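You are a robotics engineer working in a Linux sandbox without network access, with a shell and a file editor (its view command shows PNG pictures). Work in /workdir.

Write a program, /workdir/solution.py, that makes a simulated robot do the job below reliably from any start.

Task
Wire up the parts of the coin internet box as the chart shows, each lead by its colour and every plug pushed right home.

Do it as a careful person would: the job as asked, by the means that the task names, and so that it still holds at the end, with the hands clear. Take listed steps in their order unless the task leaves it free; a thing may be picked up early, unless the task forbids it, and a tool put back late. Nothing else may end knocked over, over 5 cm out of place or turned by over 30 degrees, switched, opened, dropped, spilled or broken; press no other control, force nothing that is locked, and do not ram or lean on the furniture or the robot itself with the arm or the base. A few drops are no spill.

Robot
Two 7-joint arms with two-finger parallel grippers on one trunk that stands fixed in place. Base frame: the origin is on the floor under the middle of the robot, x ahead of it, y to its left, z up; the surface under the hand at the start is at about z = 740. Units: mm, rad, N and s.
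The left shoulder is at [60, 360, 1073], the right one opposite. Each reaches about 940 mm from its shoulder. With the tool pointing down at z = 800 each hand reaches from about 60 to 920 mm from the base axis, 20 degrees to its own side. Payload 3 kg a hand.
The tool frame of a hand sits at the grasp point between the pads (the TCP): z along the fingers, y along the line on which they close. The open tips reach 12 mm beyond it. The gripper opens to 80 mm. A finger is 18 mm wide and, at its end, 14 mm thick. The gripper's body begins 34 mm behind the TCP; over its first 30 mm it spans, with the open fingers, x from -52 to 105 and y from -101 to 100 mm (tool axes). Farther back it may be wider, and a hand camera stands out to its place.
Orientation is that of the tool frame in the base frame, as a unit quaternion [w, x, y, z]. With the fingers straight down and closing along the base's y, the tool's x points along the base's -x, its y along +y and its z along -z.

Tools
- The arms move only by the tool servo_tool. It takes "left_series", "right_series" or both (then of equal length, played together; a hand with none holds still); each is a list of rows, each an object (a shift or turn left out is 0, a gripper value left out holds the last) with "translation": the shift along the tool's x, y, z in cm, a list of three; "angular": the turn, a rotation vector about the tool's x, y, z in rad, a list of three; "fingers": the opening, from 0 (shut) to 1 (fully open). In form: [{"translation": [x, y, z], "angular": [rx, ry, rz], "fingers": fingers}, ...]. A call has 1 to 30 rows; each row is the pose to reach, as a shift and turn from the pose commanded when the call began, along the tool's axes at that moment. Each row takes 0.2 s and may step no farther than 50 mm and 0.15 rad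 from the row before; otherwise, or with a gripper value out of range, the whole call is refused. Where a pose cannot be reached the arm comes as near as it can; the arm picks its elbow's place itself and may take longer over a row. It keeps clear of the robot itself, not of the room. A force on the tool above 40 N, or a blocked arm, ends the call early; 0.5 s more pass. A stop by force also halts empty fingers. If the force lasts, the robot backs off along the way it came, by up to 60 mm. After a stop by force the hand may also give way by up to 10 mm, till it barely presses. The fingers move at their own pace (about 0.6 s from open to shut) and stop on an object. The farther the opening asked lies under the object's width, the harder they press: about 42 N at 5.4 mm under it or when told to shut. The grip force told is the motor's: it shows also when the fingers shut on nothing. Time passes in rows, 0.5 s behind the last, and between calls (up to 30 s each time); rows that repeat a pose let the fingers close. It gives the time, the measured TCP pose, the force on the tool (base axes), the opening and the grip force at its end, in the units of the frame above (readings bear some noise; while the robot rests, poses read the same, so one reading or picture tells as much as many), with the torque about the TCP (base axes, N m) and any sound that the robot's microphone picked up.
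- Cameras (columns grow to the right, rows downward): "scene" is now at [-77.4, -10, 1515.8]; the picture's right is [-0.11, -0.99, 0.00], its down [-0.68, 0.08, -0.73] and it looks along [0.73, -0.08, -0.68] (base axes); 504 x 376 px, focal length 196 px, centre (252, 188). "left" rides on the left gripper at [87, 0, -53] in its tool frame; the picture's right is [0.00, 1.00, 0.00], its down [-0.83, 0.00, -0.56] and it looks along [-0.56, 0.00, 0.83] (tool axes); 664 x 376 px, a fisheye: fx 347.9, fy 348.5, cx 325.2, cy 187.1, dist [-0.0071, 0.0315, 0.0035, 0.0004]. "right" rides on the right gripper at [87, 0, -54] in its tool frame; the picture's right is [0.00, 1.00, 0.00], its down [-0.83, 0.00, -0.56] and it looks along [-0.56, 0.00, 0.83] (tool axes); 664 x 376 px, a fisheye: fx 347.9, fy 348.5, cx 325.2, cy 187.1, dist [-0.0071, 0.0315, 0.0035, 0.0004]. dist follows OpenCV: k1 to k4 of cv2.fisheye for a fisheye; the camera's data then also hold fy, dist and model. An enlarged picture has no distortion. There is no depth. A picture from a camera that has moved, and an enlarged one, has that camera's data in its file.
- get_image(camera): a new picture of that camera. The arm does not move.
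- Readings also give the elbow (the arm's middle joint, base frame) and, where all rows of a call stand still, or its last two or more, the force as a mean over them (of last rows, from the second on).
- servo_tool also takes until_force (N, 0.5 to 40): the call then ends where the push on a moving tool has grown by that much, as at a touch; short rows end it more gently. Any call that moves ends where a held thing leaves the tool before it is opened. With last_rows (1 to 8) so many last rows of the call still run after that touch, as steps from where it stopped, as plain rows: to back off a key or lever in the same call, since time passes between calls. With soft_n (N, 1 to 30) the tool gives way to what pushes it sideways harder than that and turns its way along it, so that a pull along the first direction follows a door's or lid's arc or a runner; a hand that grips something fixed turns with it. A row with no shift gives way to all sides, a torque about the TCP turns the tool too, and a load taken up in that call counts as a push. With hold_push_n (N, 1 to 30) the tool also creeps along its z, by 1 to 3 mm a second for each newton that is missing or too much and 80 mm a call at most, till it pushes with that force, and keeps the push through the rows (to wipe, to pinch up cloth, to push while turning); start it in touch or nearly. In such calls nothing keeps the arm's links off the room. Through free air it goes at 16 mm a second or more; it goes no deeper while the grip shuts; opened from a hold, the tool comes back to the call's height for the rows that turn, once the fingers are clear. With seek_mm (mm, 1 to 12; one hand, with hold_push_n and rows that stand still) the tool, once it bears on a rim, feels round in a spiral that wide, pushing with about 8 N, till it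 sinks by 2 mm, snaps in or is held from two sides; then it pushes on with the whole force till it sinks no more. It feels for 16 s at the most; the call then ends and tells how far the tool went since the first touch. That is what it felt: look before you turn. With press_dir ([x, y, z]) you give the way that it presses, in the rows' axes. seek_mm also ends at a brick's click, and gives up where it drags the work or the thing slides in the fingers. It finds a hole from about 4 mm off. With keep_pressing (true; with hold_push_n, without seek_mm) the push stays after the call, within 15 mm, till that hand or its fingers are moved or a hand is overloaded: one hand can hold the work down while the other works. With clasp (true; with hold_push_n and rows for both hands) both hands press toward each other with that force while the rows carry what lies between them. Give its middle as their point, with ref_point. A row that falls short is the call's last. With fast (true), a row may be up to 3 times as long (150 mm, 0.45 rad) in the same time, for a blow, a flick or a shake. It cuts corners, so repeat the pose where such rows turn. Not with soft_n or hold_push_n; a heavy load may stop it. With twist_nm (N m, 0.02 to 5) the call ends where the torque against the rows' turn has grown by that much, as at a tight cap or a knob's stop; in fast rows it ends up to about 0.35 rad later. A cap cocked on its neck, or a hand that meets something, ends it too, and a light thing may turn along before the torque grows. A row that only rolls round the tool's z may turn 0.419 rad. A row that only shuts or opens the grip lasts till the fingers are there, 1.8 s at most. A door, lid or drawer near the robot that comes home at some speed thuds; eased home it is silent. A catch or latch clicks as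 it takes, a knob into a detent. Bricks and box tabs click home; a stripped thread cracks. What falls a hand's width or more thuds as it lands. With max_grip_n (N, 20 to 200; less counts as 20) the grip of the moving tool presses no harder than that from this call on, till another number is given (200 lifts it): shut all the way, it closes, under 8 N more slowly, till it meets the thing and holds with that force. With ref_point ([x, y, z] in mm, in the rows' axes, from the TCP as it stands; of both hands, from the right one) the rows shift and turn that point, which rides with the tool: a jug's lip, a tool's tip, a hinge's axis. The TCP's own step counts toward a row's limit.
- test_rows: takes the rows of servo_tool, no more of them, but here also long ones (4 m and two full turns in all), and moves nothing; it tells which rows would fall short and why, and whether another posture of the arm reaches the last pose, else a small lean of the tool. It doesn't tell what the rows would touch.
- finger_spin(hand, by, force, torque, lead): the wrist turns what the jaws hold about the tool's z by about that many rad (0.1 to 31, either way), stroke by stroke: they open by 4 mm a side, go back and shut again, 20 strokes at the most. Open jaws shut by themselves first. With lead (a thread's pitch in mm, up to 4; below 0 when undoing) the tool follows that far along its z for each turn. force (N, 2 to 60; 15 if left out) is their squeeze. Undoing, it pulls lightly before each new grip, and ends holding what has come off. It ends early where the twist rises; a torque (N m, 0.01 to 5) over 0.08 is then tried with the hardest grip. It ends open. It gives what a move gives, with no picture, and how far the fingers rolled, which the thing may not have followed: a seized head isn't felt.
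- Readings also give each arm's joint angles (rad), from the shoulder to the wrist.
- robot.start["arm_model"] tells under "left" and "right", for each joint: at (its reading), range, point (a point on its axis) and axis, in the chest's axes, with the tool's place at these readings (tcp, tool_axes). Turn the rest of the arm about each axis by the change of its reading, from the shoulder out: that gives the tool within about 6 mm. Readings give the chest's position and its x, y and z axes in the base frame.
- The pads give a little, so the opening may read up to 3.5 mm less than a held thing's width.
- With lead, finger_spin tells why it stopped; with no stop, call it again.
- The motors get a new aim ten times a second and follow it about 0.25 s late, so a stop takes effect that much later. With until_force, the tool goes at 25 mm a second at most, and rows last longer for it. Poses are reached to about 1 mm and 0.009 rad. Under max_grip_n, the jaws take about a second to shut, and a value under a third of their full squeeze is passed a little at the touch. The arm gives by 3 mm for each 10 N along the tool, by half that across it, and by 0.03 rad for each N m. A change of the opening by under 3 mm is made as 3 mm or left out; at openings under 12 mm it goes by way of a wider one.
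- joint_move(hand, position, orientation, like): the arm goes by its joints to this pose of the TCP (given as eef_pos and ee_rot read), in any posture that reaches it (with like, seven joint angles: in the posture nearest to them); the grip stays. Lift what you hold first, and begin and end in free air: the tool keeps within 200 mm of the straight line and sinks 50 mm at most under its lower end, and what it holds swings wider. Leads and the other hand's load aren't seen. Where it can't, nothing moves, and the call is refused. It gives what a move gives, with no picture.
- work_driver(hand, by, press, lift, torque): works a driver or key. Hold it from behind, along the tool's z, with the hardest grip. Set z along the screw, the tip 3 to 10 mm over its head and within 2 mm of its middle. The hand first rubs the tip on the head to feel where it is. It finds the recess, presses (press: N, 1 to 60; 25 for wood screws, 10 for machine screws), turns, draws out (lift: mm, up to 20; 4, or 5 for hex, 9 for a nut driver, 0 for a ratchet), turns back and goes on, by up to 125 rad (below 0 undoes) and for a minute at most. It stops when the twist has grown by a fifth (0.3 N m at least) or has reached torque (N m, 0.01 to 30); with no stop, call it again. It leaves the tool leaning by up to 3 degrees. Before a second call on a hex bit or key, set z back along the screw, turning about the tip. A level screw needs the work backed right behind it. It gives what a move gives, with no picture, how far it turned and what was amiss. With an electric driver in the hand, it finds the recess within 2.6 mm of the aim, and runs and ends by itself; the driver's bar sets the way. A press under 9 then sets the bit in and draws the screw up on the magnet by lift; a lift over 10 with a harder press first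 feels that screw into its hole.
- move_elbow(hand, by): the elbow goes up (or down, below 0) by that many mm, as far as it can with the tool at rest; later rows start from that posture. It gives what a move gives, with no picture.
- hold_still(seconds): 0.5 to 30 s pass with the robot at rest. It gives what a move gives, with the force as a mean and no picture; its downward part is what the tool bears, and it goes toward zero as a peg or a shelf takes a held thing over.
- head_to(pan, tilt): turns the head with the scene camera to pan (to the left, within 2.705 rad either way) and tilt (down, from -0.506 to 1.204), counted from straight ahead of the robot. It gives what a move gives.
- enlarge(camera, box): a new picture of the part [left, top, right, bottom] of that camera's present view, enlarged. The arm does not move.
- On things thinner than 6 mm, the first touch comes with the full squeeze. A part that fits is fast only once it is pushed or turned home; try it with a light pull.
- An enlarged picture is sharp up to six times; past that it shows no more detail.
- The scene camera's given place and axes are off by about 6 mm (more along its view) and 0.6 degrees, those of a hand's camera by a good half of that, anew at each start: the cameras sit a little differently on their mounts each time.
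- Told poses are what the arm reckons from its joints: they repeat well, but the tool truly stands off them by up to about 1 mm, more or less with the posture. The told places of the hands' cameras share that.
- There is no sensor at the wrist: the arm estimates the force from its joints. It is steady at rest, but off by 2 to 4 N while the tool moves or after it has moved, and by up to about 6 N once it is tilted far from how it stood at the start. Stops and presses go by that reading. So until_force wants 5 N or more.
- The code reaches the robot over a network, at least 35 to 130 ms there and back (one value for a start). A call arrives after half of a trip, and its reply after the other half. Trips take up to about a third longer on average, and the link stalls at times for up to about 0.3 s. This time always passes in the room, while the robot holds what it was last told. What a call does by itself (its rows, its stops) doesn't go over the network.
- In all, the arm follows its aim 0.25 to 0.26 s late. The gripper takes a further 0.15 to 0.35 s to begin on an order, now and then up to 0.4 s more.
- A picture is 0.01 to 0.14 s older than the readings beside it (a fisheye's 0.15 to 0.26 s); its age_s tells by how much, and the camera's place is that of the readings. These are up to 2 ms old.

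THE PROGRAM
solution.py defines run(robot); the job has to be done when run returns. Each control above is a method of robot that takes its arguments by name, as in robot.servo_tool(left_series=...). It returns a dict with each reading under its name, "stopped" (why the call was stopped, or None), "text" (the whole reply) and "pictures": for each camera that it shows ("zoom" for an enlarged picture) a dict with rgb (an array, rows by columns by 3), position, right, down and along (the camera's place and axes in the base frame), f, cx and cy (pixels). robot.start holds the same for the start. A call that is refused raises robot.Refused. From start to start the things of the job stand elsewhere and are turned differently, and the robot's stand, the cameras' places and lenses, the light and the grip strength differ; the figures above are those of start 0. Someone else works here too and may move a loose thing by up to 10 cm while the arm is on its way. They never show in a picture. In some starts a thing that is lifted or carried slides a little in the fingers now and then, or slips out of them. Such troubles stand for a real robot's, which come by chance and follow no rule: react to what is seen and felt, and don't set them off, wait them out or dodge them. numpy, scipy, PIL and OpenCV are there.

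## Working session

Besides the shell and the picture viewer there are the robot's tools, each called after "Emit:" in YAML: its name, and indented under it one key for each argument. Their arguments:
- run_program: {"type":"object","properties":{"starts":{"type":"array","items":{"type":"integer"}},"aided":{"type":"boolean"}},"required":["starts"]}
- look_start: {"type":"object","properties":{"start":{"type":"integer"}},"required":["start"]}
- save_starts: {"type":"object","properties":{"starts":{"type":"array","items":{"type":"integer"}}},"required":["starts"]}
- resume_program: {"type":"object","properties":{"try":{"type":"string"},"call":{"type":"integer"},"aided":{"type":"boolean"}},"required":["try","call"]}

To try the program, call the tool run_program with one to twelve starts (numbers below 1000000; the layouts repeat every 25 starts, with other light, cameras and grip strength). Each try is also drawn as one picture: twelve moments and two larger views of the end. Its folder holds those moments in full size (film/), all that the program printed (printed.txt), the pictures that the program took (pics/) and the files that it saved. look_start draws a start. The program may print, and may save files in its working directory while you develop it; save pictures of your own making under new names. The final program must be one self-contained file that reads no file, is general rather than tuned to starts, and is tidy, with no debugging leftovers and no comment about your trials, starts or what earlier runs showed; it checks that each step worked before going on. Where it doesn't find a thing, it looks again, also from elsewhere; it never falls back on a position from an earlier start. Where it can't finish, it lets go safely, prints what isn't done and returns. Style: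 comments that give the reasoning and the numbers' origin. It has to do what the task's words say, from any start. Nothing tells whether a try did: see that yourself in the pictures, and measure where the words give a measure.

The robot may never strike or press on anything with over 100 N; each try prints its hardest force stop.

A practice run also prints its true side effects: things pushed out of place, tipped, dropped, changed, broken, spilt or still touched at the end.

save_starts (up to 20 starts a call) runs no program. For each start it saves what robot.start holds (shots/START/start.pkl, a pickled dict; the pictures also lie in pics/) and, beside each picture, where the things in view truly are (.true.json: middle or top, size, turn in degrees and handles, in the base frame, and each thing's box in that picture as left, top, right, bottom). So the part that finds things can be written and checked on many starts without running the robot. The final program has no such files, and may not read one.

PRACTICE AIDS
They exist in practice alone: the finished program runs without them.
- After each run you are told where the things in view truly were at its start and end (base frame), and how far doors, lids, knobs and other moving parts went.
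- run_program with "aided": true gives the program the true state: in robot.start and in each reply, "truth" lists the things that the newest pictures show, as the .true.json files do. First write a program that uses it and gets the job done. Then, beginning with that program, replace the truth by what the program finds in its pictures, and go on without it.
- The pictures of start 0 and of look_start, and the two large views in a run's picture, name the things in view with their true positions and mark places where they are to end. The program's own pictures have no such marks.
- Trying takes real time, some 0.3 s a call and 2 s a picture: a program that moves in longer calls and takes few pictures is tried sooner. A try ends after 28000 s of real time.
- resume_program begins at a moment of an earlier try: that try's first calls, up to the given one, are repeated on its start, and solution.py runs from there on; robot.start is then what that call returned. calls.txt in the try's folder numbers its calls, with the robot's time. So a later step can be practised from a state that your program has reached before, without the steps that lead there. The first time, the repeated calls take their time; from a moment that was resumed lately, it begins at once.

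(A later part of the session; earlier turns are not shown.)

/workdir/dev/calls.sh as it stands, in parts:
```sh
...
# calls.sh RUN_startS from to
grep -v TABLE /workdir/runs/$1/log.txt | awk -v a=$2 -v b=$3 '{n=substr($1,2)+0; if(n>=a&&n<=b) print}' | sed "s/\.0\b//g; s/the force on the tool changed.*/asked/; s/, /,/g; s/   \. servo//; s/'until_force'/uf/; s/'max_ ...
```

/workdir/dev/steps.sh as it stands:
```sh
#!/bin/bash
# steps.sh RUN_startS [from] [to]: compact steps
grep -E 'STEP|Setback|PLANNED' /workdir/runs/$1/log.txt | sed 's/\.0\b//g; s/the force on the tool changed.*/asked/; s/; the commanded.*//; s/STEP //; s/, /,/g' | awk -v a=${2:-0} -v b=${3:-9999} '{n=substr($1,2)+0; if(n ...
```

```bash
cd /workdir; for s in 255 271; do echo == $s; grep -E 'STEP|Setback|PLANNED|TABLE' runs/039_start$s/log.txt | sed 's/\.0\b//g; s/the force on the tool changed.*/asked/; s/; the commanded.*//; s/STEP //; s/, /,/g; s/ | .*//; s/|[01]\.[0-9])/)/g' | cut -c1-200 | head -34; done
```

```text
== 255
[21] TABLE b(-169,-102|-137) b(-22,168|96) g(-100,21|-90) r(-157,-407|-94|1) r(-134,-96|86|1) wU(-98,-335|-105) w(-18,-38|73|1) y(-41,-464|-89) y(-55,124|98) 
[24] fetch grey left [-99,22] -90 pose [-100,22,23,0,25] o 64 c -13.9 [-120,36,23,22,25]
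[39] TABLE b(-169,-103|-137) b(-22,168|96) g(-119,34|-82) r(-156,-407|-94|1) r(-133,-96|86|1) wU(-97,-336|-105) w(-17,-38|74) y(-40,-464|-90|1) y(-54,124|98) 
[42] fetch yellow right [-40,-464] -90 pose [-40,-464,23,0,25] o 64 c -5.8 [-128,-492,23,22,25]
[57] TABLE b(-168,-102|-137) b(-22,169|96) g(-118,34|-82) r(-156,-407|-94|1) r(-134,-97|86|1) wU(-106,-375|-95) w(-30,-76|69|1) y(-114,-495|-85|1) y(-48,87|92) 
[60] fetch blue left [-22,169] 95 pose [-25,169,24,5,33] o 64 c -2.4 [-146,301,24,-22,33]
[75] TABLE b(-125,-31|-95) b(-129,301|86) g(-130,35|-90) r(-156,-407|-95|1) r(-133,-96|86|1) wU(-106,-375|-95) w(-30,-77|69|1) y(-114,-494|-86|1) y(-48,86|92) 
[78] fetch yellow left [-48,88] 90 pose [-48,88,23,0,25] o 64 c -8.3 [-176,48,23,-22,25]
[84] Setback: stopped in row 7 (left hand): the held thing left the tool
[91] TABLE b(-126,-32|-95) b(-129,301|87) g(-131,35|-90) r(-156,-407|-94|1) r(-134,-99|85|1) wU(-106,-374|-94) w(-44,-74|73|1) y(-116,-490|-88|1) y(-160,60|128) 
[94] plug in blue left [-129,302] 87 pose [-130,292,18,87,31] o 31 c 1 ANTENNA LAN
[116] TABLE b(-100,-88|-85) g(-130,36|-90) r(-156,-407|-95|1) r(-134,-96|86|1) wU(-106,-374|-94) w(-43,-73|73|1) y(-116,-490|-88|1) y(-159,61|128) 
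[119] fetch blue left [-100,-88] -84 pose [-100,-88,23,6,25] o 64 c -2.5 [-152,-24,23,22,25]
[125] Setback: stopped in row 6 (left hand): the held thing left the tool
[132] TABLE b(-119,-48|-79) g(-158,52|-86) r(-156,-407|-95|1) r(-133,-98|86|1) wU(-105,-373|-95) w(-59,-69|75|1) y(-116,-489|-88|1) y(-180,60|126|1) 
[135] fetch blue left [-119,-46] -77 pose [-119,-46,23,20,25] o 64 c -0.5 [-121,-12,23,29,25]
[150] TABLE b(-118,-16|-59) g(-180,71|-89) r(-156,-407|-95|1) r(-134,-98|85|1) wU(-99,-355|-88) w(-78,-47|77|1) y(-116,-472|-94|1) y(-199,64|-15) 
[153] fetch red left [-132,-96] 85 pose [-133,-96,23,-5,25] o 64 c -2.3 [-152,-120,23,-22,25]
[168] TABLE b(-118,-16|-60) g(-180,72|-90) r(-154,-426|-78|1) r(-153,-122|70|1) wU(-99,-355|-88) w(-78,-48|77|1) y(-116,-472|-94|1) y(-199,64|-16) 
[171] plug in red right [-152,-121] 69 pose [-153,-125,17,69,25] o 28 c 0 POWER UNIT 12V
[193] TABLE b(-118,-16|-59) g(-180,71|-88) r(-160,-432|-72|1) wU(-99,-355|-88) w(-78,-47|77|1) y(-116,-472|-94|1) y(-199,64|-16) 
[196] tug grey left [-180,71] -88 pose [-120,199,13,-143,0] o 24 c 3.8 [-128,324,16,-93,0]
[211] TABLE b(-120,-18|-58) g(-157,179|-81|1) r(-160,-432|-72|1) wU(-99,-356|-88) w(-78,-47|77|1) y(-116,-472|-94|1) y(-208,67|142) 
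[214] plug in grey left [-157,180] -81 pose [-157,184,17,-81,25] o 28 c 0 TIMER COIN
[238] TABLE b(-120,-18|-58) r(-160,-432|-72|1) wU(-99,-356|-88) w(-78,-46|77|1) y(-116,-472|-93|1) y(-208,68|142) 
[241] fetch white left [-78,-46] 78 pose [-78,-45,23,-12,25] o 64 c 1.2 [-152,96,23,-22,25]
[261] TABLE b(-122,-20|-59) r(-160,-432|-73|1) wU(-116,-212|-77) w(-168,89|90|1) y(-118,-330|-88) MISSING
[264] haul yellow left [-221,62] 0 pose [-218,61,13,-13,0] o 24 c 3.7 [-136,116,16,-90,0]
[284] TABLE b(-123,-20|-59) r(-160,-432|-73|1) MISSING
[287] plug in red right [-159,-432] -72 pose [-160,-429,17,-72,25] o 28 c 0 MODEM 12V
[314] TABLE b(-122,-20|-59) MISSING
[317] plug in blue left [-122,-20] -57 pose [-124,-17,17,-57,25] o 31 c 0 TIMER ANT
[344] TABLE  MISSING
[354] TABLE  MISSING
== 271
[21] TABLE b(-36,61|-84) b(-71,390|94) g(-94,12|-97) r(-36,-488|-88|1) r(-50,-178|93|1) wU(-65,-387|-84) w(-99,-77|96|1) y(-194,-407|-93) y(-161,183|86) 
[24] fetch white right [-64,-387] -84 pose [-64,-387,23,6,25] o 64 c -10.1 [-160,-456,23,22,25]
[39] TABLE b(-36,62|-84) b(-71,391|94) g(-94,12|-97) r(-36,-489|-88|1) r(-50,-178|93|1) wU(-162,-458|-74) w(-117,-161|68|1) y(-194,-407|-93) y(-161,184|86) 
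[42] fetch blue right [-35,61] -83 pose [-35,61,23,7,25] o 64 c -9.1 [-168,-240,23,22,25]
[59] TABLE b(-155,-240|-79) b(-96,78|82) g(-117,21|-127) r(-36,-489|-88|1) r(-50,-178|93|1) wU(-161,-458|-74) w(-116,-161|71|1) y(-194,-407|-93) y(-161,184|86) 
[62] fetch red right [-36,-489] -88 pose [-36,-489,23,2,25] o 64 c -2.8 [-120,-516,23,22,25]
[77] TABLE b(-155,-240|-79) b(-96,78|82) g(-117,21|-127|1) r(-120,-517|-75|1) r(-64,-224|64|1) wU(-161,-458|-74) w(-116,-161|71|1) y(-194,-407|-93) y(-161,184|86) 
[80] plug in red right [-64,-223] 65 pose [-67,-226,17,41,25] o 40 c 2 POWER UNIT 12V
[101] TABLE b(-155,-240|-80) b(-96,78|82) g(-117,21|-128) r(-134,-476|-87|1) wU(-161,-458|-74) w(-116,-161|71|1) y(-194,-407|-93) y(-161,184|86) 
[104] fetch yellow right [-193,-407] -92 pose [-193,-407,23,-2,25] o 64 c 0.6 [-168,-384,23,22,25]
[119] TABLE b(-155,-239|-81) b(-96,78|82) g(-117,21|-126) r(-134,-476|-87|1) wU(-161,-458|-76) w(-116,-161|71|1) y(-163,-385|-65) y(-161,183|86) 
[122] plug in white right [-160,-458] -76 pose [-162,-451,20,-76,28] o 25 c 1.4 POWER UNIT 5V
[144] TABLE b(-150,-233|-73) b(-96,79|82) g(-117,22|-126) r(-134,-476|-87|1) w(-110,-161|71|1) y(-149,-406|-90) y(-162,183|86) 
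[147] plug in red right [-134,-476] -87 pose [-134,-472,17,-87,25] o 28 c 0 MODEM 12V
[170] TABLE b(-150,-232|-74) b(-96,79|82) g(-117,22|-126) w(-109,-160|71|1) y(-147,-404|-95) y(-162,183|86) 
[173] fetch white right [-109,-160] 72 pose [-109,-160,23,-18,25] o 64 c 0.2 [-128,-144,23,-22,25]
[188] TABLE b(-152,-220|-61|1) b(-96,79|82) g(-117,22|-127) w(-123,-142|76|1) y(-136,-393|-101) y(-161,183|86) 
[191] plug in white right [-123,-143] 76 pose [-124,-147,17,64,25] o 34 c 0.5 TIMER 5V
[213] TABLE b(-170,-154|-33) b(-96,79|82) g(-117,22|-126) y(-52,-268|-71) y(-161,184|88) 
[216] plug in yellow right [-160,184] 89 pose [-160,180,17,89,25] o 31 c 0 TIMER NET
[243] TABLE b(-96,78|81) g(-120,22|-133|1) y(-52,-269|-66) MISSING
[246] tug yellow right [-52,-269] -66 pose [-158,-159,13,169,0] o 24 c -5.7 [-176,84,16,119,0]
[266] TABLE b(-93,92|52) g(-144,54|-159) y(-101,-125|-61) MISSING
[269] tug yellow right [-101,-125] -61 pose [-136,-69,13,125,0] o 24 c -11.9 [-176,12,16,116,0]
[284] TABLE b(-172,-57|-12) b(-143,-44|10) g(-144,32|-114) y(-70,-420|-96|1) 
[287] plug in grey left [-144,32] -115 pose [-142,35,17,-115,25] o 28 c 0 TIMER COIN
[314] TABLE b(-180,-70|-26) y(-70,-420|-96|1) MISSING
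[317] haul blue right [-219,-57] 0 pose [-218,-53,13,156,0] o 24 c 0.8 [-144,-38,16,90,0]
[337] TABLE y(-70,-420|-96|1) MISSING
[340] fetch yellow right [-70,-419] -96 pose [-70,-418,23,1,25] o 64 c -3 [-121,-420,23,29,25]
[360] TABLE y(-116,-417|-61) MISSING
[363] plug in yellow right [-116,-416] -61 pose [-119,-410,18,-49,28] o 37 c 0.8 MODEM LAN
[392] TABLE  MISSING
[402] TABLE  MISSING
```

```bash
cd /workdir; cat dev/mosaic.py dev/mosl.py dev/calls.sh; bash dev/calls.sh 039_start255 262 280 | cut -c1-200
```

```text
from lib import *
# mosaic.py RUN n1 n2 ... : the survey nearest before each call number, rectified
def mosaic(L,n):
    Q=[l for l in L if l['span']==185 and l['n']<=n and l['eye'][2]>430][-4:]
    out=None
    for l in Q:
        sh=S.Sheet(view(l),np.array([-105,-90,6.]),(0,-1,0),(-1,0,0),(1060,290),0.8)
        w=np.where(sh.seen,1/(1+np.abs(sh.points[...,1]-l['target'][1])),0)
        if out is None: out,W=sh.rgb.copy(),w
        else: out[w>W]=sh.rgb[w>W];W=np.maximum(W,w)
    out=np.clip(out*120/np.median(out[...,0]),0,255).astype('uint8');cv2.putText(out,f'{Q[0]["run"]} {Q[-1]["n"]}',(5,350),0,.7,(255,255,0),2);return out
if __name__=='__main__':
    ims=[]
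    for a in sys.argv[1:]:
        if 'start' in a: L=looks(a)
        else: ims.append(mosaic(L,int(a)))
    save(sheet(ims,1 if len(ims)<4 else 2,None if len(ims)<4 else 900))
# like mosaic.py, but only the left half, larger
from mosaic import *
ims=[]
for a in sys.argv[1:]:
    if 'start' in a: L=looks(a)
    else:
        m=mosaic(L,int(a));m[325:]=m[324];cv2.putText(m,f'{L[0]["run"][-3:]} {a}',(5,350),0,.9,(255,255,0),2);ims.append(m[:,:760])
save(sheet(ims,3,600))
#!/bin/bash
# calls.sh RUN_startS from to
grep -v TABLE /workdir/runs/$1/log.txt | awk -v a=$2 -v b=$3 '{n=substr($1,2)+0; if(n>=a&&n<=b) print}' | sed "s/\.0\b//g; s/the force on the tool changed.*/asked/; s/, /,/g; s/   \. servo//; s/'until_force'/uf/; s/'max_grip_n'/mg/; s/ t [0-9.]* J.*//; s/([a-z]* hand)//; s/  */ /g" | cut -c1-${4:-130}
[262] r 3 [-229.9,-464.1,399.6] F [2.1,3.8,-0.8] o 80.1 
[263] l 7 [-184.1,59.6,232.4] F [0.9,-1.5,0] o 79.8 
[264] STEP haul yellow left [-221,62] 0 pose [-218,61,13,-13,0] o 24 c 3.7 [-136,116,16,-90,0]
[266] l 6 [-253.1,61.4,215] F [0.5,0.2,0.3] o 24.3 
[267] l 6 [-218.3,62,28.5] F [0.3,-0.2,0.9] o 24.3 
[268] l 8 {uf: 7} [-218.2,60.9,13.2] F [1,-0.2,1.1] o 24.3 
[269] l 1 {mg: 20} [-218.3,61.7,13.5] F [1.1,-0.3,0.6] o 2.7 
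[270] l 20 {uf: 12} [-135.5,115.5,25.7] F [-0.5,-0.3,3.5] o 2.7 
[271] l 5 {uf: 7} [-135.7,115.5,24.5] F [-0.4,-0.3,2.9] o 2.7 row 5 : F asked
[272] l 1 {mg: 200} [-135.8,116.2,24.6] F [-0.3,-0.4,1.1] o 23.7 
[273] l 4 {uf: 12} [-145.5,115.8,79.3] F [-0.2,-0.8,0.7] o 23.7 
[274] l 4 {uf: 12} [-154.6,114.9,215] F [0.6,0.2,-0.5] o 80.1 thud,thud,thud 
[275] ll 15 [-124.8,173.1,400] F [0,-0.3,1.4] o 80.1 
[280] ll 6 [-217.9,173.5,307.7] F [0.4,0.4,1.3] o 80.1 
```

```bash
cd /workdir; python3 dev/mosaic.py 039_start255 132 150 238 261; bash dev/calls.sh 039_start271 315 333 | cut -c1-200; ls runs/039_start255/film
```

```text
[315] l 8 [-231.2,497,400] F [-1.4,-0.5,0.1] o 79.9 
[316] r 11 [-182.6,-58.2,232.1] F [0.2,0.7,0.1] o 79.9 
[317] STEP haul blue right [-219,-57] 0 pose [-218,-53,13,156,0] o 24 c 0.8 [-144,-38,16,90,0]
[319] r 23 [-252.9,-53,215] F [-0.3,0.5,-0.5] o 24.1 
[320] r 6 [-218.5,-52.2,28.2] F [-1.2,0.6,0.7] o 24.1 
[321] r 8 {uf: 7} [-218.3,-52.9,13] F [-1.1,-0.9,1.5] o 24.1 
[322] r 1 {mg: 20} [-218.4,-53,13] F [-0.8,-0.9,0.9] o 3.1 
[323] r 21 {uf: 12} [-144.6,-38.1,25.1] F [0.3,1.2,0.4] o 3.1 
[324] r 5 {uf: 7} [-144.4,-37.7,17.3] F [-0.3,-0.5,0.2] o 3.1 
[325] r 1 {mg: 200} [-144.5,-37.7,17.2] F [0.2,-0.5,-0.9] o 23.8 
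[326] r 4 {uf: 12} [-154.6,-38.3,79.4] F [0.5,0.6,-0.9] o 23.8 thud,thud 
[327] r 4 {uf: 12} [-164.3,-38.3,214.7] F [-0.5,1.5,-1.5] o 79.9 
[328] ll 15 [-126.6,173.2,399.6] F [-0.6,0.7,-0.3] o 79.9 
[333] ll 6 [-219,173.9,307.3] F [0.3,0.8,-1] o 79.9 
00_0s.png
01_36s.png
02_72s.png
03_101s.png
04_148s.png
05_199s.png
06_248s.png
07_315s.png
08_405s.png
09_510s.png
10_634s.png
11_771s.png
```

View /workdir/dev/t.png

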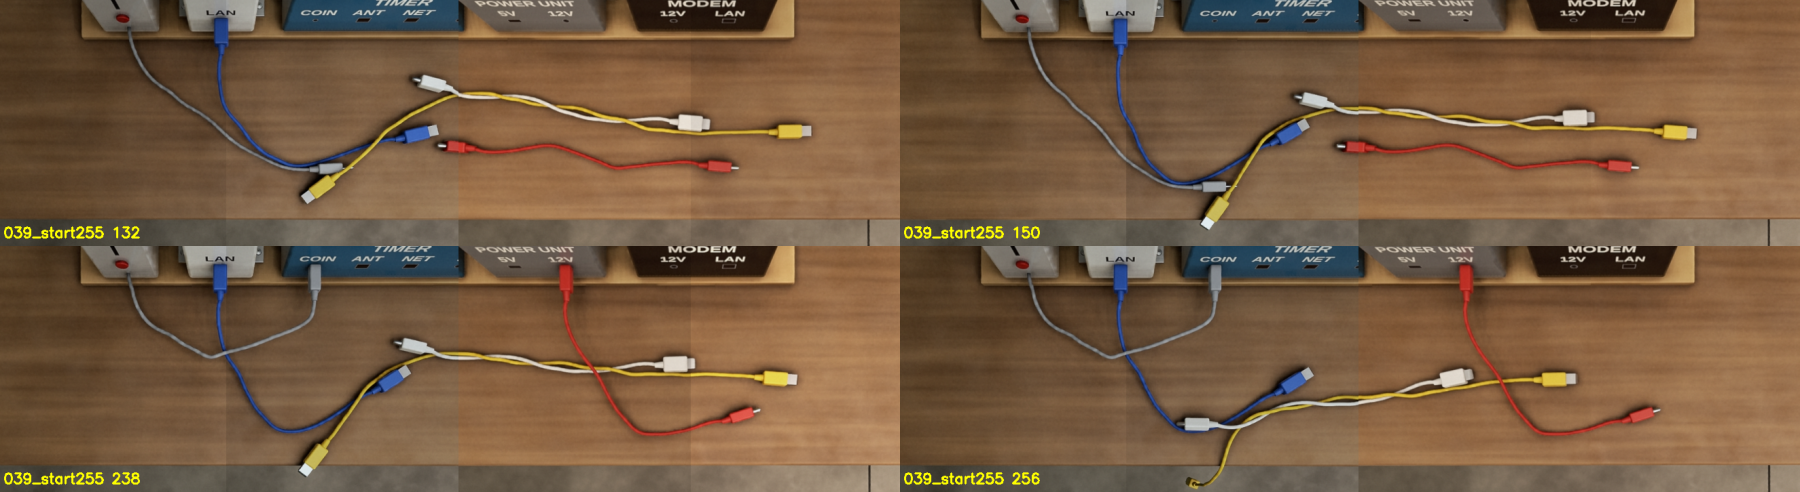

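```bash
cd /workdir; python3 dev/mosaic.py 039_start271 59 188 213 243 266 284 314 337
```

```text
(no output)
```

View /workdir/dev/t.png

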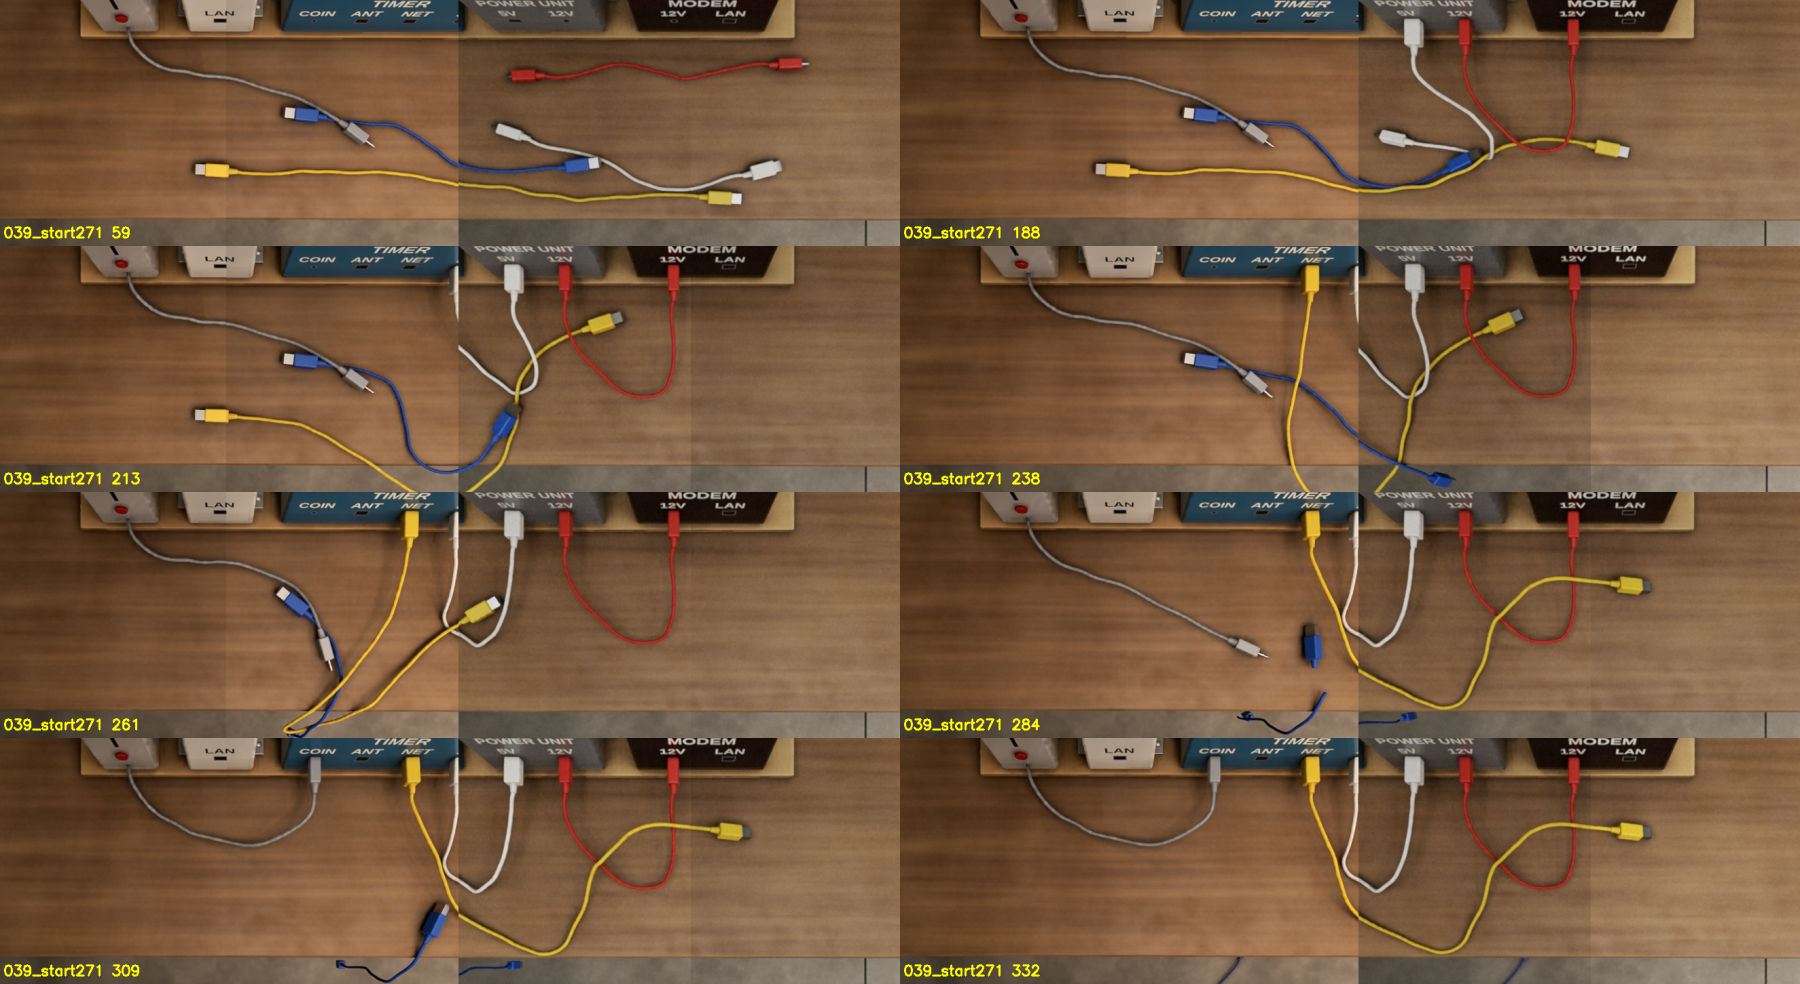

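```bash
cd /workdir; python3 dev/replay.py -v 039s255:150 039s255:211 039s255:238 039s255:261 039s271:243 039s271:284 039s271:314 2>&1 | cut -c1-190; cat src/5_ahead.py
```

```text
039s255:150 fetch red left [-134, -98] c-2.4 [-134, -97, 23, -5, 25] o64 [-152, -120, 23, -22, 25] 7s out 10.1
    b(-118,-16|-59|1.1) g(-180,71|-89|0.9|c0.04) r(-156,-407|-95|1.0) r(-134,-98|85|1.0|c0.03) wU(-99,-355|-88|1.1) w(-78,-47|77|1.0) y(-116,-472|-94|1.0) y(-199,64|-15|0.8|c0.14)
      yellow TIMER NET trouble 27.4 gain 0.0 plug in yellow left [-199, 64] c37.2 [-203, 64, 19, -3, 25] o37 TIMER NET
      yellow MODEM LAN trouble 11.3 gain 0.0 plug in yellow right [-116, -472] c0.1 [-116, -468, 17, -94, 25] o31 MODEM LAN
      grey TIMER COIN trouble 0.0 gain 0.0 plug in grey left [-180, 71] c15.2 [-179, 81, 18, -113, 31] o40 TIMER COIN
      white TIMER 5V trouble 9.1 gain -9.2 NONE
      white POWER UNIT 5V trouble -3.5 gain -9.9 plug in white right [-99, -355] c2.1 [-100, -346, 20, -76, 31] o39 POWER UNIT 5V
      blue TIMER ANT trouble 11.4 gain 0.0 plug in blue left [-118, -16] c8.2 [-121, -12, 17, -59, 25] o31 TIMER ANT
      red POWER UNIT 12V trouble 2.3 gain -2.9 plug in red right [-134, -98] c0.0 [-134, -101, 17, 85, 25] o28 POWER UNIT 12V
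      red MODEM 12V trouble 13.6 gain -2.9 plug in red right [-156, -407] c0.5 [-155, -403, 17, -95, 25] o28 MODEM 12V
039s255:211 plug in grey left [-157, 179] c0.0 [-158, 183, 17, -81, 25] o28 TIMER COIN 4s out 9.8
    b(-120,-18|-58|1.1) g(-157,179|-81|1.0) r(-160,-432|-72|1.0) wU(-99,-356|-88|1.1) w(-78,-47|77|1.0) y(-116,-472|-94|1.0) y(-208,67|142|0.6)
      yellow TIMER NET trouble 26.5 gain 0.0 plug in yellow right [-208, 67] c1.0 [-205, 64, 19, 142, 25] o31 TIMER NET
      yellow MODEM LAN trouble 14.2 gain 0.0 plug in yellow right [-116, -472] c0.1 [-116, -468, 17, -94, 25] o31 MODEM LAN
      grey TIMER COIN trouble 0.0 gain 0.0 plug in grey left [-157, 179] c0.0 [-158, 183, 17, -81, 25] o28 TIMER COIN
      white TIMER 5V trouble 14.1 gain -9.3 NONE
      white POWER UNIT 5V trouble -3.5 gain -9.7 plug in white right [-99, -356] c2.1 [-100, -346, 20, -76, 31] o39 POWER UNIT 5V
      blue TIMER ANT trouble 11.0 gain 0.0 plug in blue left [-120, -18] c8.1 [-122, -15, 17, -58, 25] o31 TIMER ANT
      red MODEM 12V trouble 13.5 gain 0.0 plug in red right [-160, -432] c0.0 [-161, -428, 17, -72, 25] o28 MODEM 12V
039s255:238 fetch white left [-78, -46] c1.2 [-78, -46, 23, -13, 25] o64 [-152, 96, 23, -22, 25] 4s out 9.8
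    b(-120,-18|-58|1.1) r(-160,-432|-72|1.0) wU(-99,-356|-88|1.1) w(-78,-46|77|1.0) y(-116,-472|-93|1.0) y(-208,68|142|0.6)
      white TIMER 5V trouble 14.1 gain -9.3 NONE
      white POWER UNIT 5V trouble -3.5 gain -9.7 plug in white right [-99, -356] c2.1 [-100, -346, 20, -76, 31] o39 POWER UNIT 5V
      yellow TIMER NET trouble 26.4 gain 0.0 plug in yellow right [-208, 68] c0.0 [-205, 65, 17, 142, 25] o31 TIMER NET
      yellow MODEM LAN trouble 14.2 gain 0.0 plug in yellow right [-116, -472] c0.1 [-116, -468, 17, -93, 25] o31 MODEM LAN
      blue TIMER ANT trouble 11.0 gain 0.0 plug in blue left [-120, -18] c8.1 [-122, -14, 17, -58, 25] o31 TIMER ANT
      red MODEM 12V trouble 13.5 gain 0.0 plug in red right [-160, -432] c0.0 [-161, -428, 17, -72, 25] o28 MODEM 12V
039s255:261 haul yellow left [-221, 62] c4.1 [-215, 60, 13, -20, 0] o24 [-128, 110, 16, -90, 0] 2s out 8.5
    b(-122,-20|-59|1.1) r(-160,-432|-73|1.0) wU(-116,-212|-77|1.1) w(-168,89|90|1.0) y(-118,-330|-88|1.1)
      white TIMER 5V trouble 3.7 gain -0.6 plug in white right [-168, 89] c20.5 [-169, 85, 17, 78, 25] o34 TIMER 5V
      white POWER UNIT 5V trouble 0.0 gain -0.6 plug in white right [-116, -212] c1.4 [-117, -208, 19, -77, 25] o33 POWER UNIT 5V
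      yellow MODEM LAN trouble 0.0 gain -7.9 plug in yellow right [-118, -330] c0.5 [-118, -326, 17, -88, 25] o31 MODEM LAN
      blue TIMER ANT trouble 0.0 gain 0.0 plug in blue left [-122, -20] c2.1 [-124, -17, 19, -59, 25] o23 TIMER ANT
      red MODEM 12V trouble 6.2 gain -7.9 plug in red right [-160, -432] c0.0 [-161, -428, 17, -73, 25] o28 MODEM 12V
039s271:243 tug yellow right [-52, -269] c-5.9 [-156, -158, 13, -7, 0] o24 [-176, 84, 16, -57, 0] 3s out 27.8
    b(-96,78|81|1.2|c0.03) g(-120,22|-133|1.0|c0.03) y(-52,-269|-66|1.2)
      yellow MODEM LAN trouble -3.5 gain -14.5 NONE
      grey TIMER COIN trouble 3.7 gain -9.8 plug in grey left [-120, 22] c10.0 [-119, 26, 17, -109, 25] o40 TIMER COIN
      blue TIMER ANT trouble -3.5 gain -13.3 plug in blue right [-96, 78] c12.8 [-97, 72, 18, 69, 28] o37 TIMER ANT
039s271:284 plug in grey left [-144, 32] c0.0 [-142, 35, 17, -114, 25] o28 TIMER COIN 1s out 4.3
    b(-172,-57|-12|0.5|c0.10) b(-143,-44|10|1.1) g(-144,32|-114|0.8) y(-70,-420|-96|1.0)
      yellow MODEM LAN trouble 2.9 gain -4.3 NONE
      grey TIMER COIN trouble 0.0 gain 0.0 plug in grey left [-144, 32] c0.0 [-142, 35, 17, -114, 25] o28 TIMER COIN
      blue ANTENNA LAN trouble 0.1 gain 0.0 plug in blue left [-143, -44] c15.9 [-152, -47, 20, 34, 31] o43 ANTENNA LAN
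      blue TIMER ANT trouble 6.0 gain 0.0 plug in blue left [-172, -57] c12.3 [-179, -55, 18, -12, 28] o31 TIMER ANT
039s271:314 haul blue right [-219, -57] c1.2 [-214, -58, 13, 169, 0] o24 [-144, -50, 16, 90, 0] 1s out 4.3
    b(-180,-70|-26|1.2) y(-70,-420|-96|1.0)
      yellow MODEM LAN trouble -3.3 gain -4.3 NONE
      blue TIMER ANT trouble 0.0 gain 0.0 plug in blue left [-180, -70] c0.0 [-184, -69, 17, -26, 25] o31 TIMER ANT
# -------------------------------------------------------------- looking ahead
# The order matters: a lead that is plugged in comes to lie over those that are still
# loose.  Cables are modelled as a few straight pieces on the table's plan.  Every
# place here may be an array of places, so that all spots for a plug are rated at once.

OPEN_X = -112.0  # from here outward the hand, 101 to each side, fits across any plug
KNEE_X = -125.0  # a plugged-in cable hangs straight out about this far before it bends aside
MOVE_COST = 3.5  # of moving a plug without plugging it in


def near_boxes(places):
    """Whether a plug there has to be fetched before it can be gripped by its sides."""
    return (places[..., 0] > OPEN_X + 6) & (places[..., 1] > -540) & (places[..., 1] < 400)


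def ends_of(colour):
    """The y of a lead's left and right end when it is plugged in."""
    return [GREY_OUTLET[1]] * (colour == "grey") + [socket.y for socket in SOCKETS if socket.colour == colour]


def loop_of(colour):
    (left, right), depth = ends_of(colour), LOOP_DEPTH[colour]
    bend = min((left - right) / 3, depth / 2)
    return np.array([(0, left), (bend - depth, left), (-depth, left - bend),
                     (-depth, right + bend), (bend - depth, right), (0, right)])


def in_loop(colour, places):
    """Whether places lie inside a short lead's loop, which hangs in the air and leaves no room for a hand."""
    left, right = ends_of(colour)
    inside = (places[..., 1] < left) & (places[..., 1] > right) & (places[..., 0] > -LOOP_DEPTH[colour])
    return inside & (colour != "yellow")


def tethered(place, post, length):
    """The place, drawn toward post till it is no farther from it than length."""
    way = place - post
    return post + way * np.minimum(1, length / (np.linalg.norm(way, axis=-1, keepdims=True) + 1e-9))


def shoved(place, post, length, slack):
    """Where a lead's loose end comes to lie with that length of cable between it and post.

    A taut cable draws it along.  One that gets more slack than it had is stiff enough
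    to shove it aside, by about 0.6 of the gain and by 80 at most.
    """
    way = place - post
    shove = np.clip(0.6 * (length - np.linalg.norm(way, axis=-1) - slack), 0, 80) * np.sign(way[..., 1])
    return tethered(place, post, length) + shove[..., None] * (0, 1)


def span_of(colour):
    """How far apart the middles of a lead's plugs can be."""
    return CABLE_LENGTH[colour] + 2 * (HALF_BODY + RELIEF)


def distance_to_line(place, corners):
    distances = []
    for a, b in zip(corners, corners[1:]):
        share = ((place - a) * (b - a)).sum(-1) / (((b - a) ** 2).sum(-1) + 1e-9)
        distances.append(np.linalg.norm(a + np.clip(share, 0, 1)[..., None] * (b - a) - place, axis=-1))
    return functools.reduce(np.minimum, distances)


def crosses(start, end, corners):
    """Whether the stretch from start to end crosses the line through the corners."""
    def side(a, b, place):
        return (b - a)[..., 0] * (place - a)[..., 1] > (b - a)[..., 1] * (place - a)[..., 0]

    return sum((side(a, b, start) != side(a, b, end)) & (side(start, end, a) != side(start, end, b))
               for a, b in zip(corners, corners[1:])) > 0


class Outlook:
    """The trouble still to come, if the loose plugs go in in the best order.

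    places tells where the plug for each open socket lies, and on_top holds the
    pairs of colours (upper, lower) of leads that lie across each other.
    """

    def __init__(self, places, on_top, edge):
        self.places, self.on_top, self.edge = places, on_top, edge
        self.leads = {colour: frozenset(socket for socket in places if socket.colour == colour)
                      for colour in CABLE_LENGTH}
        self.hindrance, self.upset, self.after = map(functools.cache, (self.hindrance, self.upset, self.after))

    def slack(self, colour):
        """Of a lead that has both ends loose."""
        one, twin = self.leads[colour]
        return span_of(colour) - np.linalg.norm(self.places[one] - self.places[twin], axis=-1)

    def line(self, colour, done, toward=None):
        """Corners of a lead's cable once its plugs in done are in.  It ends at the plug for toward."""
        loose = sorted(self.leads[colour] - done, key=lambda socket: socket == toward)
        if len(loose) != 1:
            return [self.places[socket] for socket in loose] or loop_of(colour)
        y = sum(ends_of(colour)) - loose[0].y
        knee, place = np.array([KNEE_X, y]), self.places[loose[0]]
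        if done:
            place = shoved(place, knee, span_of(colour) - (HOME_X - KNEE_X), self.slack(colour))
        return [np.array([0, y]), knee, place]

    def hindrance(self, socket, own_done, colour, done):
        """What the lead of that colour does to the plug for socket."""
        start, place = self.line(socket.colour, own_done, socket)[-2:]
        line, closed = self.line(colour, done), done == self.leads[colour]
        # The fingers that fetch a plug from by the boxes reach 50 to each side of it.
        covered = sum(near_boxes(place) * np.clip(3.3 - np.abs(place[..., 1] - end.y) / 20, 0, 1)
                      for end in SOCKETS if end.colour == colour and end not in self.leads[colour] - done)
        if colour == socket.colour:
            return 11.0 * covered
        on_top = (colour, socket.colour) in self.on_top
        cost = 2.5 * crosses(start, place, line) if on_top and not closed else 0.0  # it would be lifted too
        if done or closed:
            laid = line if closed else [*line[:2], tethered(line[2], line[1], 110)]  # the rest stays as it lies
            covered = covered + np.clip(2 - distance_to_line(place, laid) / 20, 0, 1) + closed * in_loop(colour, place)
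            if done or on_top:  # carried over a cable that its own runs under, it would wind round it
                cost = cost + 5.0 * (crosses(start, place, laid) & crosses(place, np.array([-20, socket.y]), laid))
        # Out in the open a covered plug can be drawn out by its cable; by the boxes, hardly.
        return cost + np.minimum(covered, 1) * np.where(near_boxes(place), 11.0, 6.0)

    def starting_with(self, socket, done=frozenset()):
        """The trouble to come if that plug, already within reach, is next."""
        own = self.leads[socket.colour]
        cost = sum(self.hindrance(socket, done & own, colour, done & lead) for colour, lead in self.leads.items())
        for twin in own - done - {socket}:
            cost = cost + self.upset(socket, twin)
        return cost + self.after(done | {socket})

    def upset(self, socket, twin):
        """What plugging in a lead's first end does to its twin."""
        _, knee, end = self.line(socket.colour, frozenset([socket]))
        place = self.places[twin]
        moved, before, after = (np.linalg.norm(way, axis=-1) for way in (end - place, place - knee, end - knee))
        # Moved, it may end anywhere, and shoved along the table's edge it may fall.  A twist in
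        # the cable can roll it over, which does no harm if it is the round one.
        falls = np.clip((after - before) / 40, 0, 1) * np.clip((self.edge + 48 - place[..., 0]) / 5, 0, 4)
        return moved / 120 + falls + 4.0 * (twin.kind == USB)

    def after(self, done=frozenset()):
        costs = [self.starting_with(socket, done) + MOVE_COST * near_boxes(place)
                 for socket, place in self.places.items() if socket not in done]
        return functools.reduce(np.minimum, costs) if costs else 0.0
```

```bash
cd /workdir; for f in $(grep -l "STEP haul" runs/*/log.txt); do echo "== $f"; grep -E "STEP|TABLE|Setback|thud" $f | grep -B1 -A3 "STEP haul" | sed 's/\.0\b//g; s/STEP //; s/, /,/g; s/ | .*//; s/|[01]\.[0-9])/)/g; s/ \. servo.*o [0-9.]* //; s/ t [0-9].*//' | grep -v "^--" | cut -c1-170 | head -9; done; grep -c "thud" runs/02[12]_*/calls.txt 2>/dev/null | grep -v ":0"
```

```text
== runs/019_start154/log.txt
[290] TABLE b(-28,59|-74|1) MISSING
[293] haul blue left [-190,292] 0 pose [-184,291,13,-14,0] o 24 c 1.2 [-144,224,16,-90,0]
[313] TABLE b(-148,257|105) MISSING
[316] plug in blue right [-149,257] 107 pose [-146,248,18,107,31] o 31 c 0.6 ANTENNA LAN
[345] TABLE b(-31,-48|-44) MISSING
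== runs/019_start155/log.txt
[293] TABLE b(-122,-83|-116) b(-112,246|93) g(-172,58|-100) w(-36,-210|75) y(-116,-34|98|1) MISSING
[296] haul white right [-216,-369] 0 pose [-213,-364,13,33,0] o 24 c -9.2 [-144,-176,16,90,0]
[311] TABLE b(-124,-82|-116|1) b(-112,246|90) g(-173,57|-100) w(-34,-210|66) wU(-162,-200|-125) y(-9,-586|-73) y(-116,-33|98|1) 
[314] plug in blue left [-111,245] 90 pose [-111,235,18,90,31] o 31 c 1.4 ANTENNA LAN
[336] TABLE b(-118,-84|-106|1) g(-173,57|-100) w(-34,-209|69) wU(-164,-200|-126) y(-9,-588|-73) y(-118,-33|107|1) 
[496] TABLE wU(-81,-152|71) MISSING
[499] haul white right [-214,-169] 0 pose [-210,-156,13,67,0] o 24 c -2.8 [-144,-164,16,90,0]
[514] TABLE wU(-186,-165|-119) w(-70,-155|80|1) 
[517] fetch white left [-185,-165] -119 pose [-186,-165,23,-29,25] o 64 c -8 [-120,-156,23,22,25]
== runs/019_start174/log.txt
[21] TABLE b(-132,304|79) g(-42,62|-94|1) r(-57,-484|-79|1) r(-120,-180|101|1) wU(-62,-373|-88) w(-77,-64|92|1) y(-152,-490|-86|1) y(-194,97|93) MISSING
[24] haul blue left [-216,24] 0 pose [-219,20,13,-134,0] o 24 c 0.6 [-144,-14,16,-90,0]
[39] TABLE b(-140,-50|-81|1) b(-138,284|82) g(-41,62|-94|1) r(-57,-483|-79|1) r(-120,-179|101|1) wU(-62,-373|-87) w(-76,-64|92|1) y(-152,-491|-85|1) y(-194,97|93) 
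[42] fetch red right [-58,-483] -79 pose [-58,-483,23,11,25] o 64 c -7.2 [-112,-540,23,22,25]
[57] TABLE b(-141,-49|-81|1) b(-138,285|82) g(-42,62|-94|1) r(-112,-542|-72|1) r(-122,-237|82|1) wU(-62,-374|-88) w(-77,-64|92|1) y(-152,-492|-86|1) y(-194,98|93) 
== runs/023_start249/log.txt
[26] TABLE b(-132,306|79) g(-40,63|-95) r(-58,-483|-79|1) r(-121,-179|101|1) wU(-63,-372|-88) w(-76,-62|92|1) y(-153,-490|-85|1) y(-194,99|92) MISSING
[29] haul blue left [-219,21] 0 pose [-219,21,13,-134,0] o 24 c 0.5 [-144,-14,16,-90,0]
[44] TABLE b(-140,-45|-84|1) b(-134,289|84|1) g(-41,64|-94) r(-58,-485|-79|1) r(-121,-180|101|1) wU(-63,-374|-88) w(-76,-62|92|1) y(-153,-492|-86|1) y(-193,99|93) 
[47] fetch red right [-58,-484] -79 pose [-59,-484,23,11,25] o 64 c -7.2 [-112,-540,23,22,25]
[62] TABLE b(-140,-44|-83|1) b(-134,289|84|1) g(-41,64|-95) r(-112,-540|-71|1) r(-122,-235|82|1) wU(-62,-373|-88) w(-76,-62|92|1) y(-153,-490|-86|1) y(-193,99|93) 
== runs/039_start255/log.txt
[261] TABLE b(-122,-20|-59) r(-160,-432|-73|1) wU(-116,-212|-77) w(-168,89|90|1) y(-118,-330|-88) MISSING
[264] haul yellow left [-221,62] 0 pose [-218,61,13,-13,0] o 24 c 3.7 [-136,116,16,-90,0]
[274]   thud,thud,thud 
[284] TABLE b(-123,-20|-59) r(-160,-432|-73|1) MISSING
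[287] plug in red right [-159,-432] -72 pose [-160,-429,17,-72,25] o 28 c 0 MODEM 12V
== runs/039_start271/log.txt
[314] TABLE b(-180,-70|-26) y(-70,-420|-96|1) MISSING
[317] haul blue right [-219,-57] 0 pose [-218,-53,13,156,0] o 24 c 0.8 [-144,-38,16,90,0]
[326]   thud,thud 
[337] TABLE y(-70,-420|-96|1) MISSING
[340] fetch yellow right [-70,-419] -96 pose [-70,-418,23,1,25] o 64 c -3 [-121,-420,23,29,25]
== runs/039_start274/log.txt
[26] TABLE b(-130,306|81) g(-41,62|-95|1) r(-58,-483|-80) r(-121,-178|102) wU(-64,-372|-88) w(-76,-63|90|1) y(-154,-490|-85) y(-193,99|92) MISSING
[29] haul blue left [-219,21] 0 pose [-218,21,13,-132,0] o 24 c 0.4 [-144,-14,16,-90,0]
[44] TABLE b(-138,-48|-80|1) b(-144,285|85|1) g(-40,63|-95|1) r(-58,-483|-79) r(-121,-178|101) wU(-63,-372|-88|1) w(-76,-63|90|1) y(-154,-490|-85) y(-193,98|93) 
[47] fetch red right [-58,-484] -79 pose [-59,-484,23,11,25] o 64 c -7.3 [-112,-540,23,22,25]
[62] TABLE b(-139,-48|-81|1) b(-144,286|85|1) g(-41,62|-96|1) r(-112,-539|-70|1) r(-122,-234|82|1) wU(-64,-372|-88|1) w(-76,-63|90|1) y(-154,-490|-85) y(-193,98|93) 
```

```bash
cd /workdir; for r in 017_start121 018_start146 019_start171 023_start246; do echo == $r; bash dev/steps.sh $r | grep -v Setback | awk '{printf "%s %s %s %s>%s; ", $2,($2=="plug"?$4:$3),($2=="plug"?$6:$5),"",$NF}' | cut -c1-700; echo; done; python3 dev/mosaic.py 039_start271 21 039_start255 21;  python3 dev/replay.py -v 039s271:39 | cut -c1-170
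```

```text
== 017_start121
fetch blue [-36,62] >[-160,-240,23,22,25]; fetch white [-64,-388] >[-168,-480,23,22,25]; fetch red [-35,-489] >[-120,-540,23,22,25]; plug red [-120,-540] >12V; plug red [-66,-201] >12V; plug white [-172,-478] >5V; plug yellow [-161,183] >NET; tug blue [-151,-240] >[-136,-60,16,89,0]; plug white [-193,-437] >5V; fetch blue [-78,172] >[-120,132,23,-22,25]; fetch yellow [-154,191] >[-128,408,23,-22,25]; plug grey [-196,-454] >COIN; tug yellow [-77,-360] >[-192,-204,16,-53,0]; fetch yellow [-158,205] >[-184,420,23,-22,25]; plug white [-203,-375] >5V; fetch blue [-176,-169] >[-128,-168,23,22,25]; plug blue [-122,-166] >ANT; plug yellow [-178,417] >NET; plug white [-208,-20] >5V; plug yellow [-186

== 018_start146
fetch blue [-35,61] >[-120,84,23,22,25]; fetch white [-64,-387] >[-168,-492,23,22,25]; fetch red [-50,-178] >[-120,-288,23,-22,25]; plug grey [-96,25] >COIN; plug white [-167,-491] >5V; plug white [-115,-92] >5V; plug red [-20,-541] >12V; plug yellow [-192,-408] >LAN; fetch blue [-147,75] >[-120,132,23,18,25]; fetch blue [-38,416] >[-120,420,23,-22,25]; plug blue [-100,426] >LAN; fetch blue [-100,89] >[-122,35,24,29,33]; plug red [-153,-174] >12V; plug yellow [-168,90] >NET; fetch blue [-116,65] >[-120,36,23,22,25]; plug blue [-169,51] >ANT; plug blue [-169,50] >ANT; fetch blue [-169,50] >[-144,36,23,15,25]; plug blue [-191,64] >ANT; plug blue [-192,64] >ANT; fetch blue [-192,64] >[-160,60,2

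== 019_start171
fetch blue [-36,61] >[-168,-252,23,22,25]; fetch white [-65,-387] >[-160,-636,23,22,25]; fetch red [-49,-178] >[-112,-132,23,-22,25]; plug red [-111,-131] >12V; plug white [-158,-637] >5V; fetch yellow [-194,-407] >[-168,-408,23,22,25]; tug white [-89,-328] >[-112,-132,16,-76,0]; plug red [-101,-389] >12V; plug white [-136,-189] >5V; plug yellow [-160,181] >NET; plug yellow [-145,-459] >LAN; fetch blue [-153,-251] >[-144,-468,23,22,25]; fetch grey [-104,16] >[-120,36,23,22,25]; tug blue [-128,-144] >[-168,-252,16,66,0]; plug grey [-120,35] >COIN; plug blue [-135,-506] >ANT; tug blue [-120,-109] >[-152,36,16,87,0]; plug blue [-146,-21] >LAN; 

== 023_start246
fetch white [-64,-387] >[-160,-456,23,22,25]; fetch blue [-36,62] >[-168,-252,23,22,25]; plug blue [-75,54] >LAN; fetch grey [-96,12] >[-144,48,23,22,25]; fetch red [-35,-489] >[-120,-516,23,22,25]; plug red [-63,-222] >12V; plug white [-160,-459] >5V; plug red [-134,-475] >12V; plug white [-108,-46] >5V; fetch yellow [-193,-408] >[-152,-408,23,22,25]; plug grey [-145,44] >COIN; tug blue [-155,-52] >[-112,156,16,-130,0]; plug blue [-156,-33] >ANT; plug yellow [-161,180] >NET; plug yellow [-130,-448] >LAN; 

039s271:39 fetch blue right [-36, 62] c-9.1 [-36, 62, 23, 6, 25] o64 [-168, -240, 23, 22, 25] 11s out 29.4
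    b(-36,62|-84|1.1) b(-71,391|94|1.1) g(-94,12|-97|0.9|c0.03) r(-36,-489|-88|1.0) r(-50,-178|93|1.0) wU(-162,-458|-74|1.1) w(-117,-161|68|1.0) y(-194,-407|-93|1.1) y(-1
      red POWER UNIT 12V trouble -3.5 gain -7.5 NONE
      red MODEM 12V trouble 1.0 gain -6.8 NONE
      grey TIMER COIN trouble -1.0 gain -9.6 NONE
      white TIMER 5V trouble 6.5 gain -1.1 plug in white right [-117, -161] c0.0 [-118, -165, 17, 68, 25] o28 TIMER 5V
      white POWER UNIT 5V trouble 15.5 gain -1.1 plug in white right [-162, -458] c0.0 [-163, -454, 17, -74, 25] o33 POWER UNIT 5V
      blue ANTENNA LAN trouble -3.5 gain -11.7 NONE
      blue TIMER ANT trouble 12.4 gain -16.8 NONE
      yellow TIMER NET trouble 26.4 gain -4.5 plug in yellow right [-161, 184] c0.0 [-162, 180, 17, 86, 25] o31 TIMER NET
      yellow MODEM LAN trouble 12.0 gain -4.5 plug in yellow right [-194, -407] c9.6 [-194, -403, 19, -93, 25] o31 MODEM LAN
```

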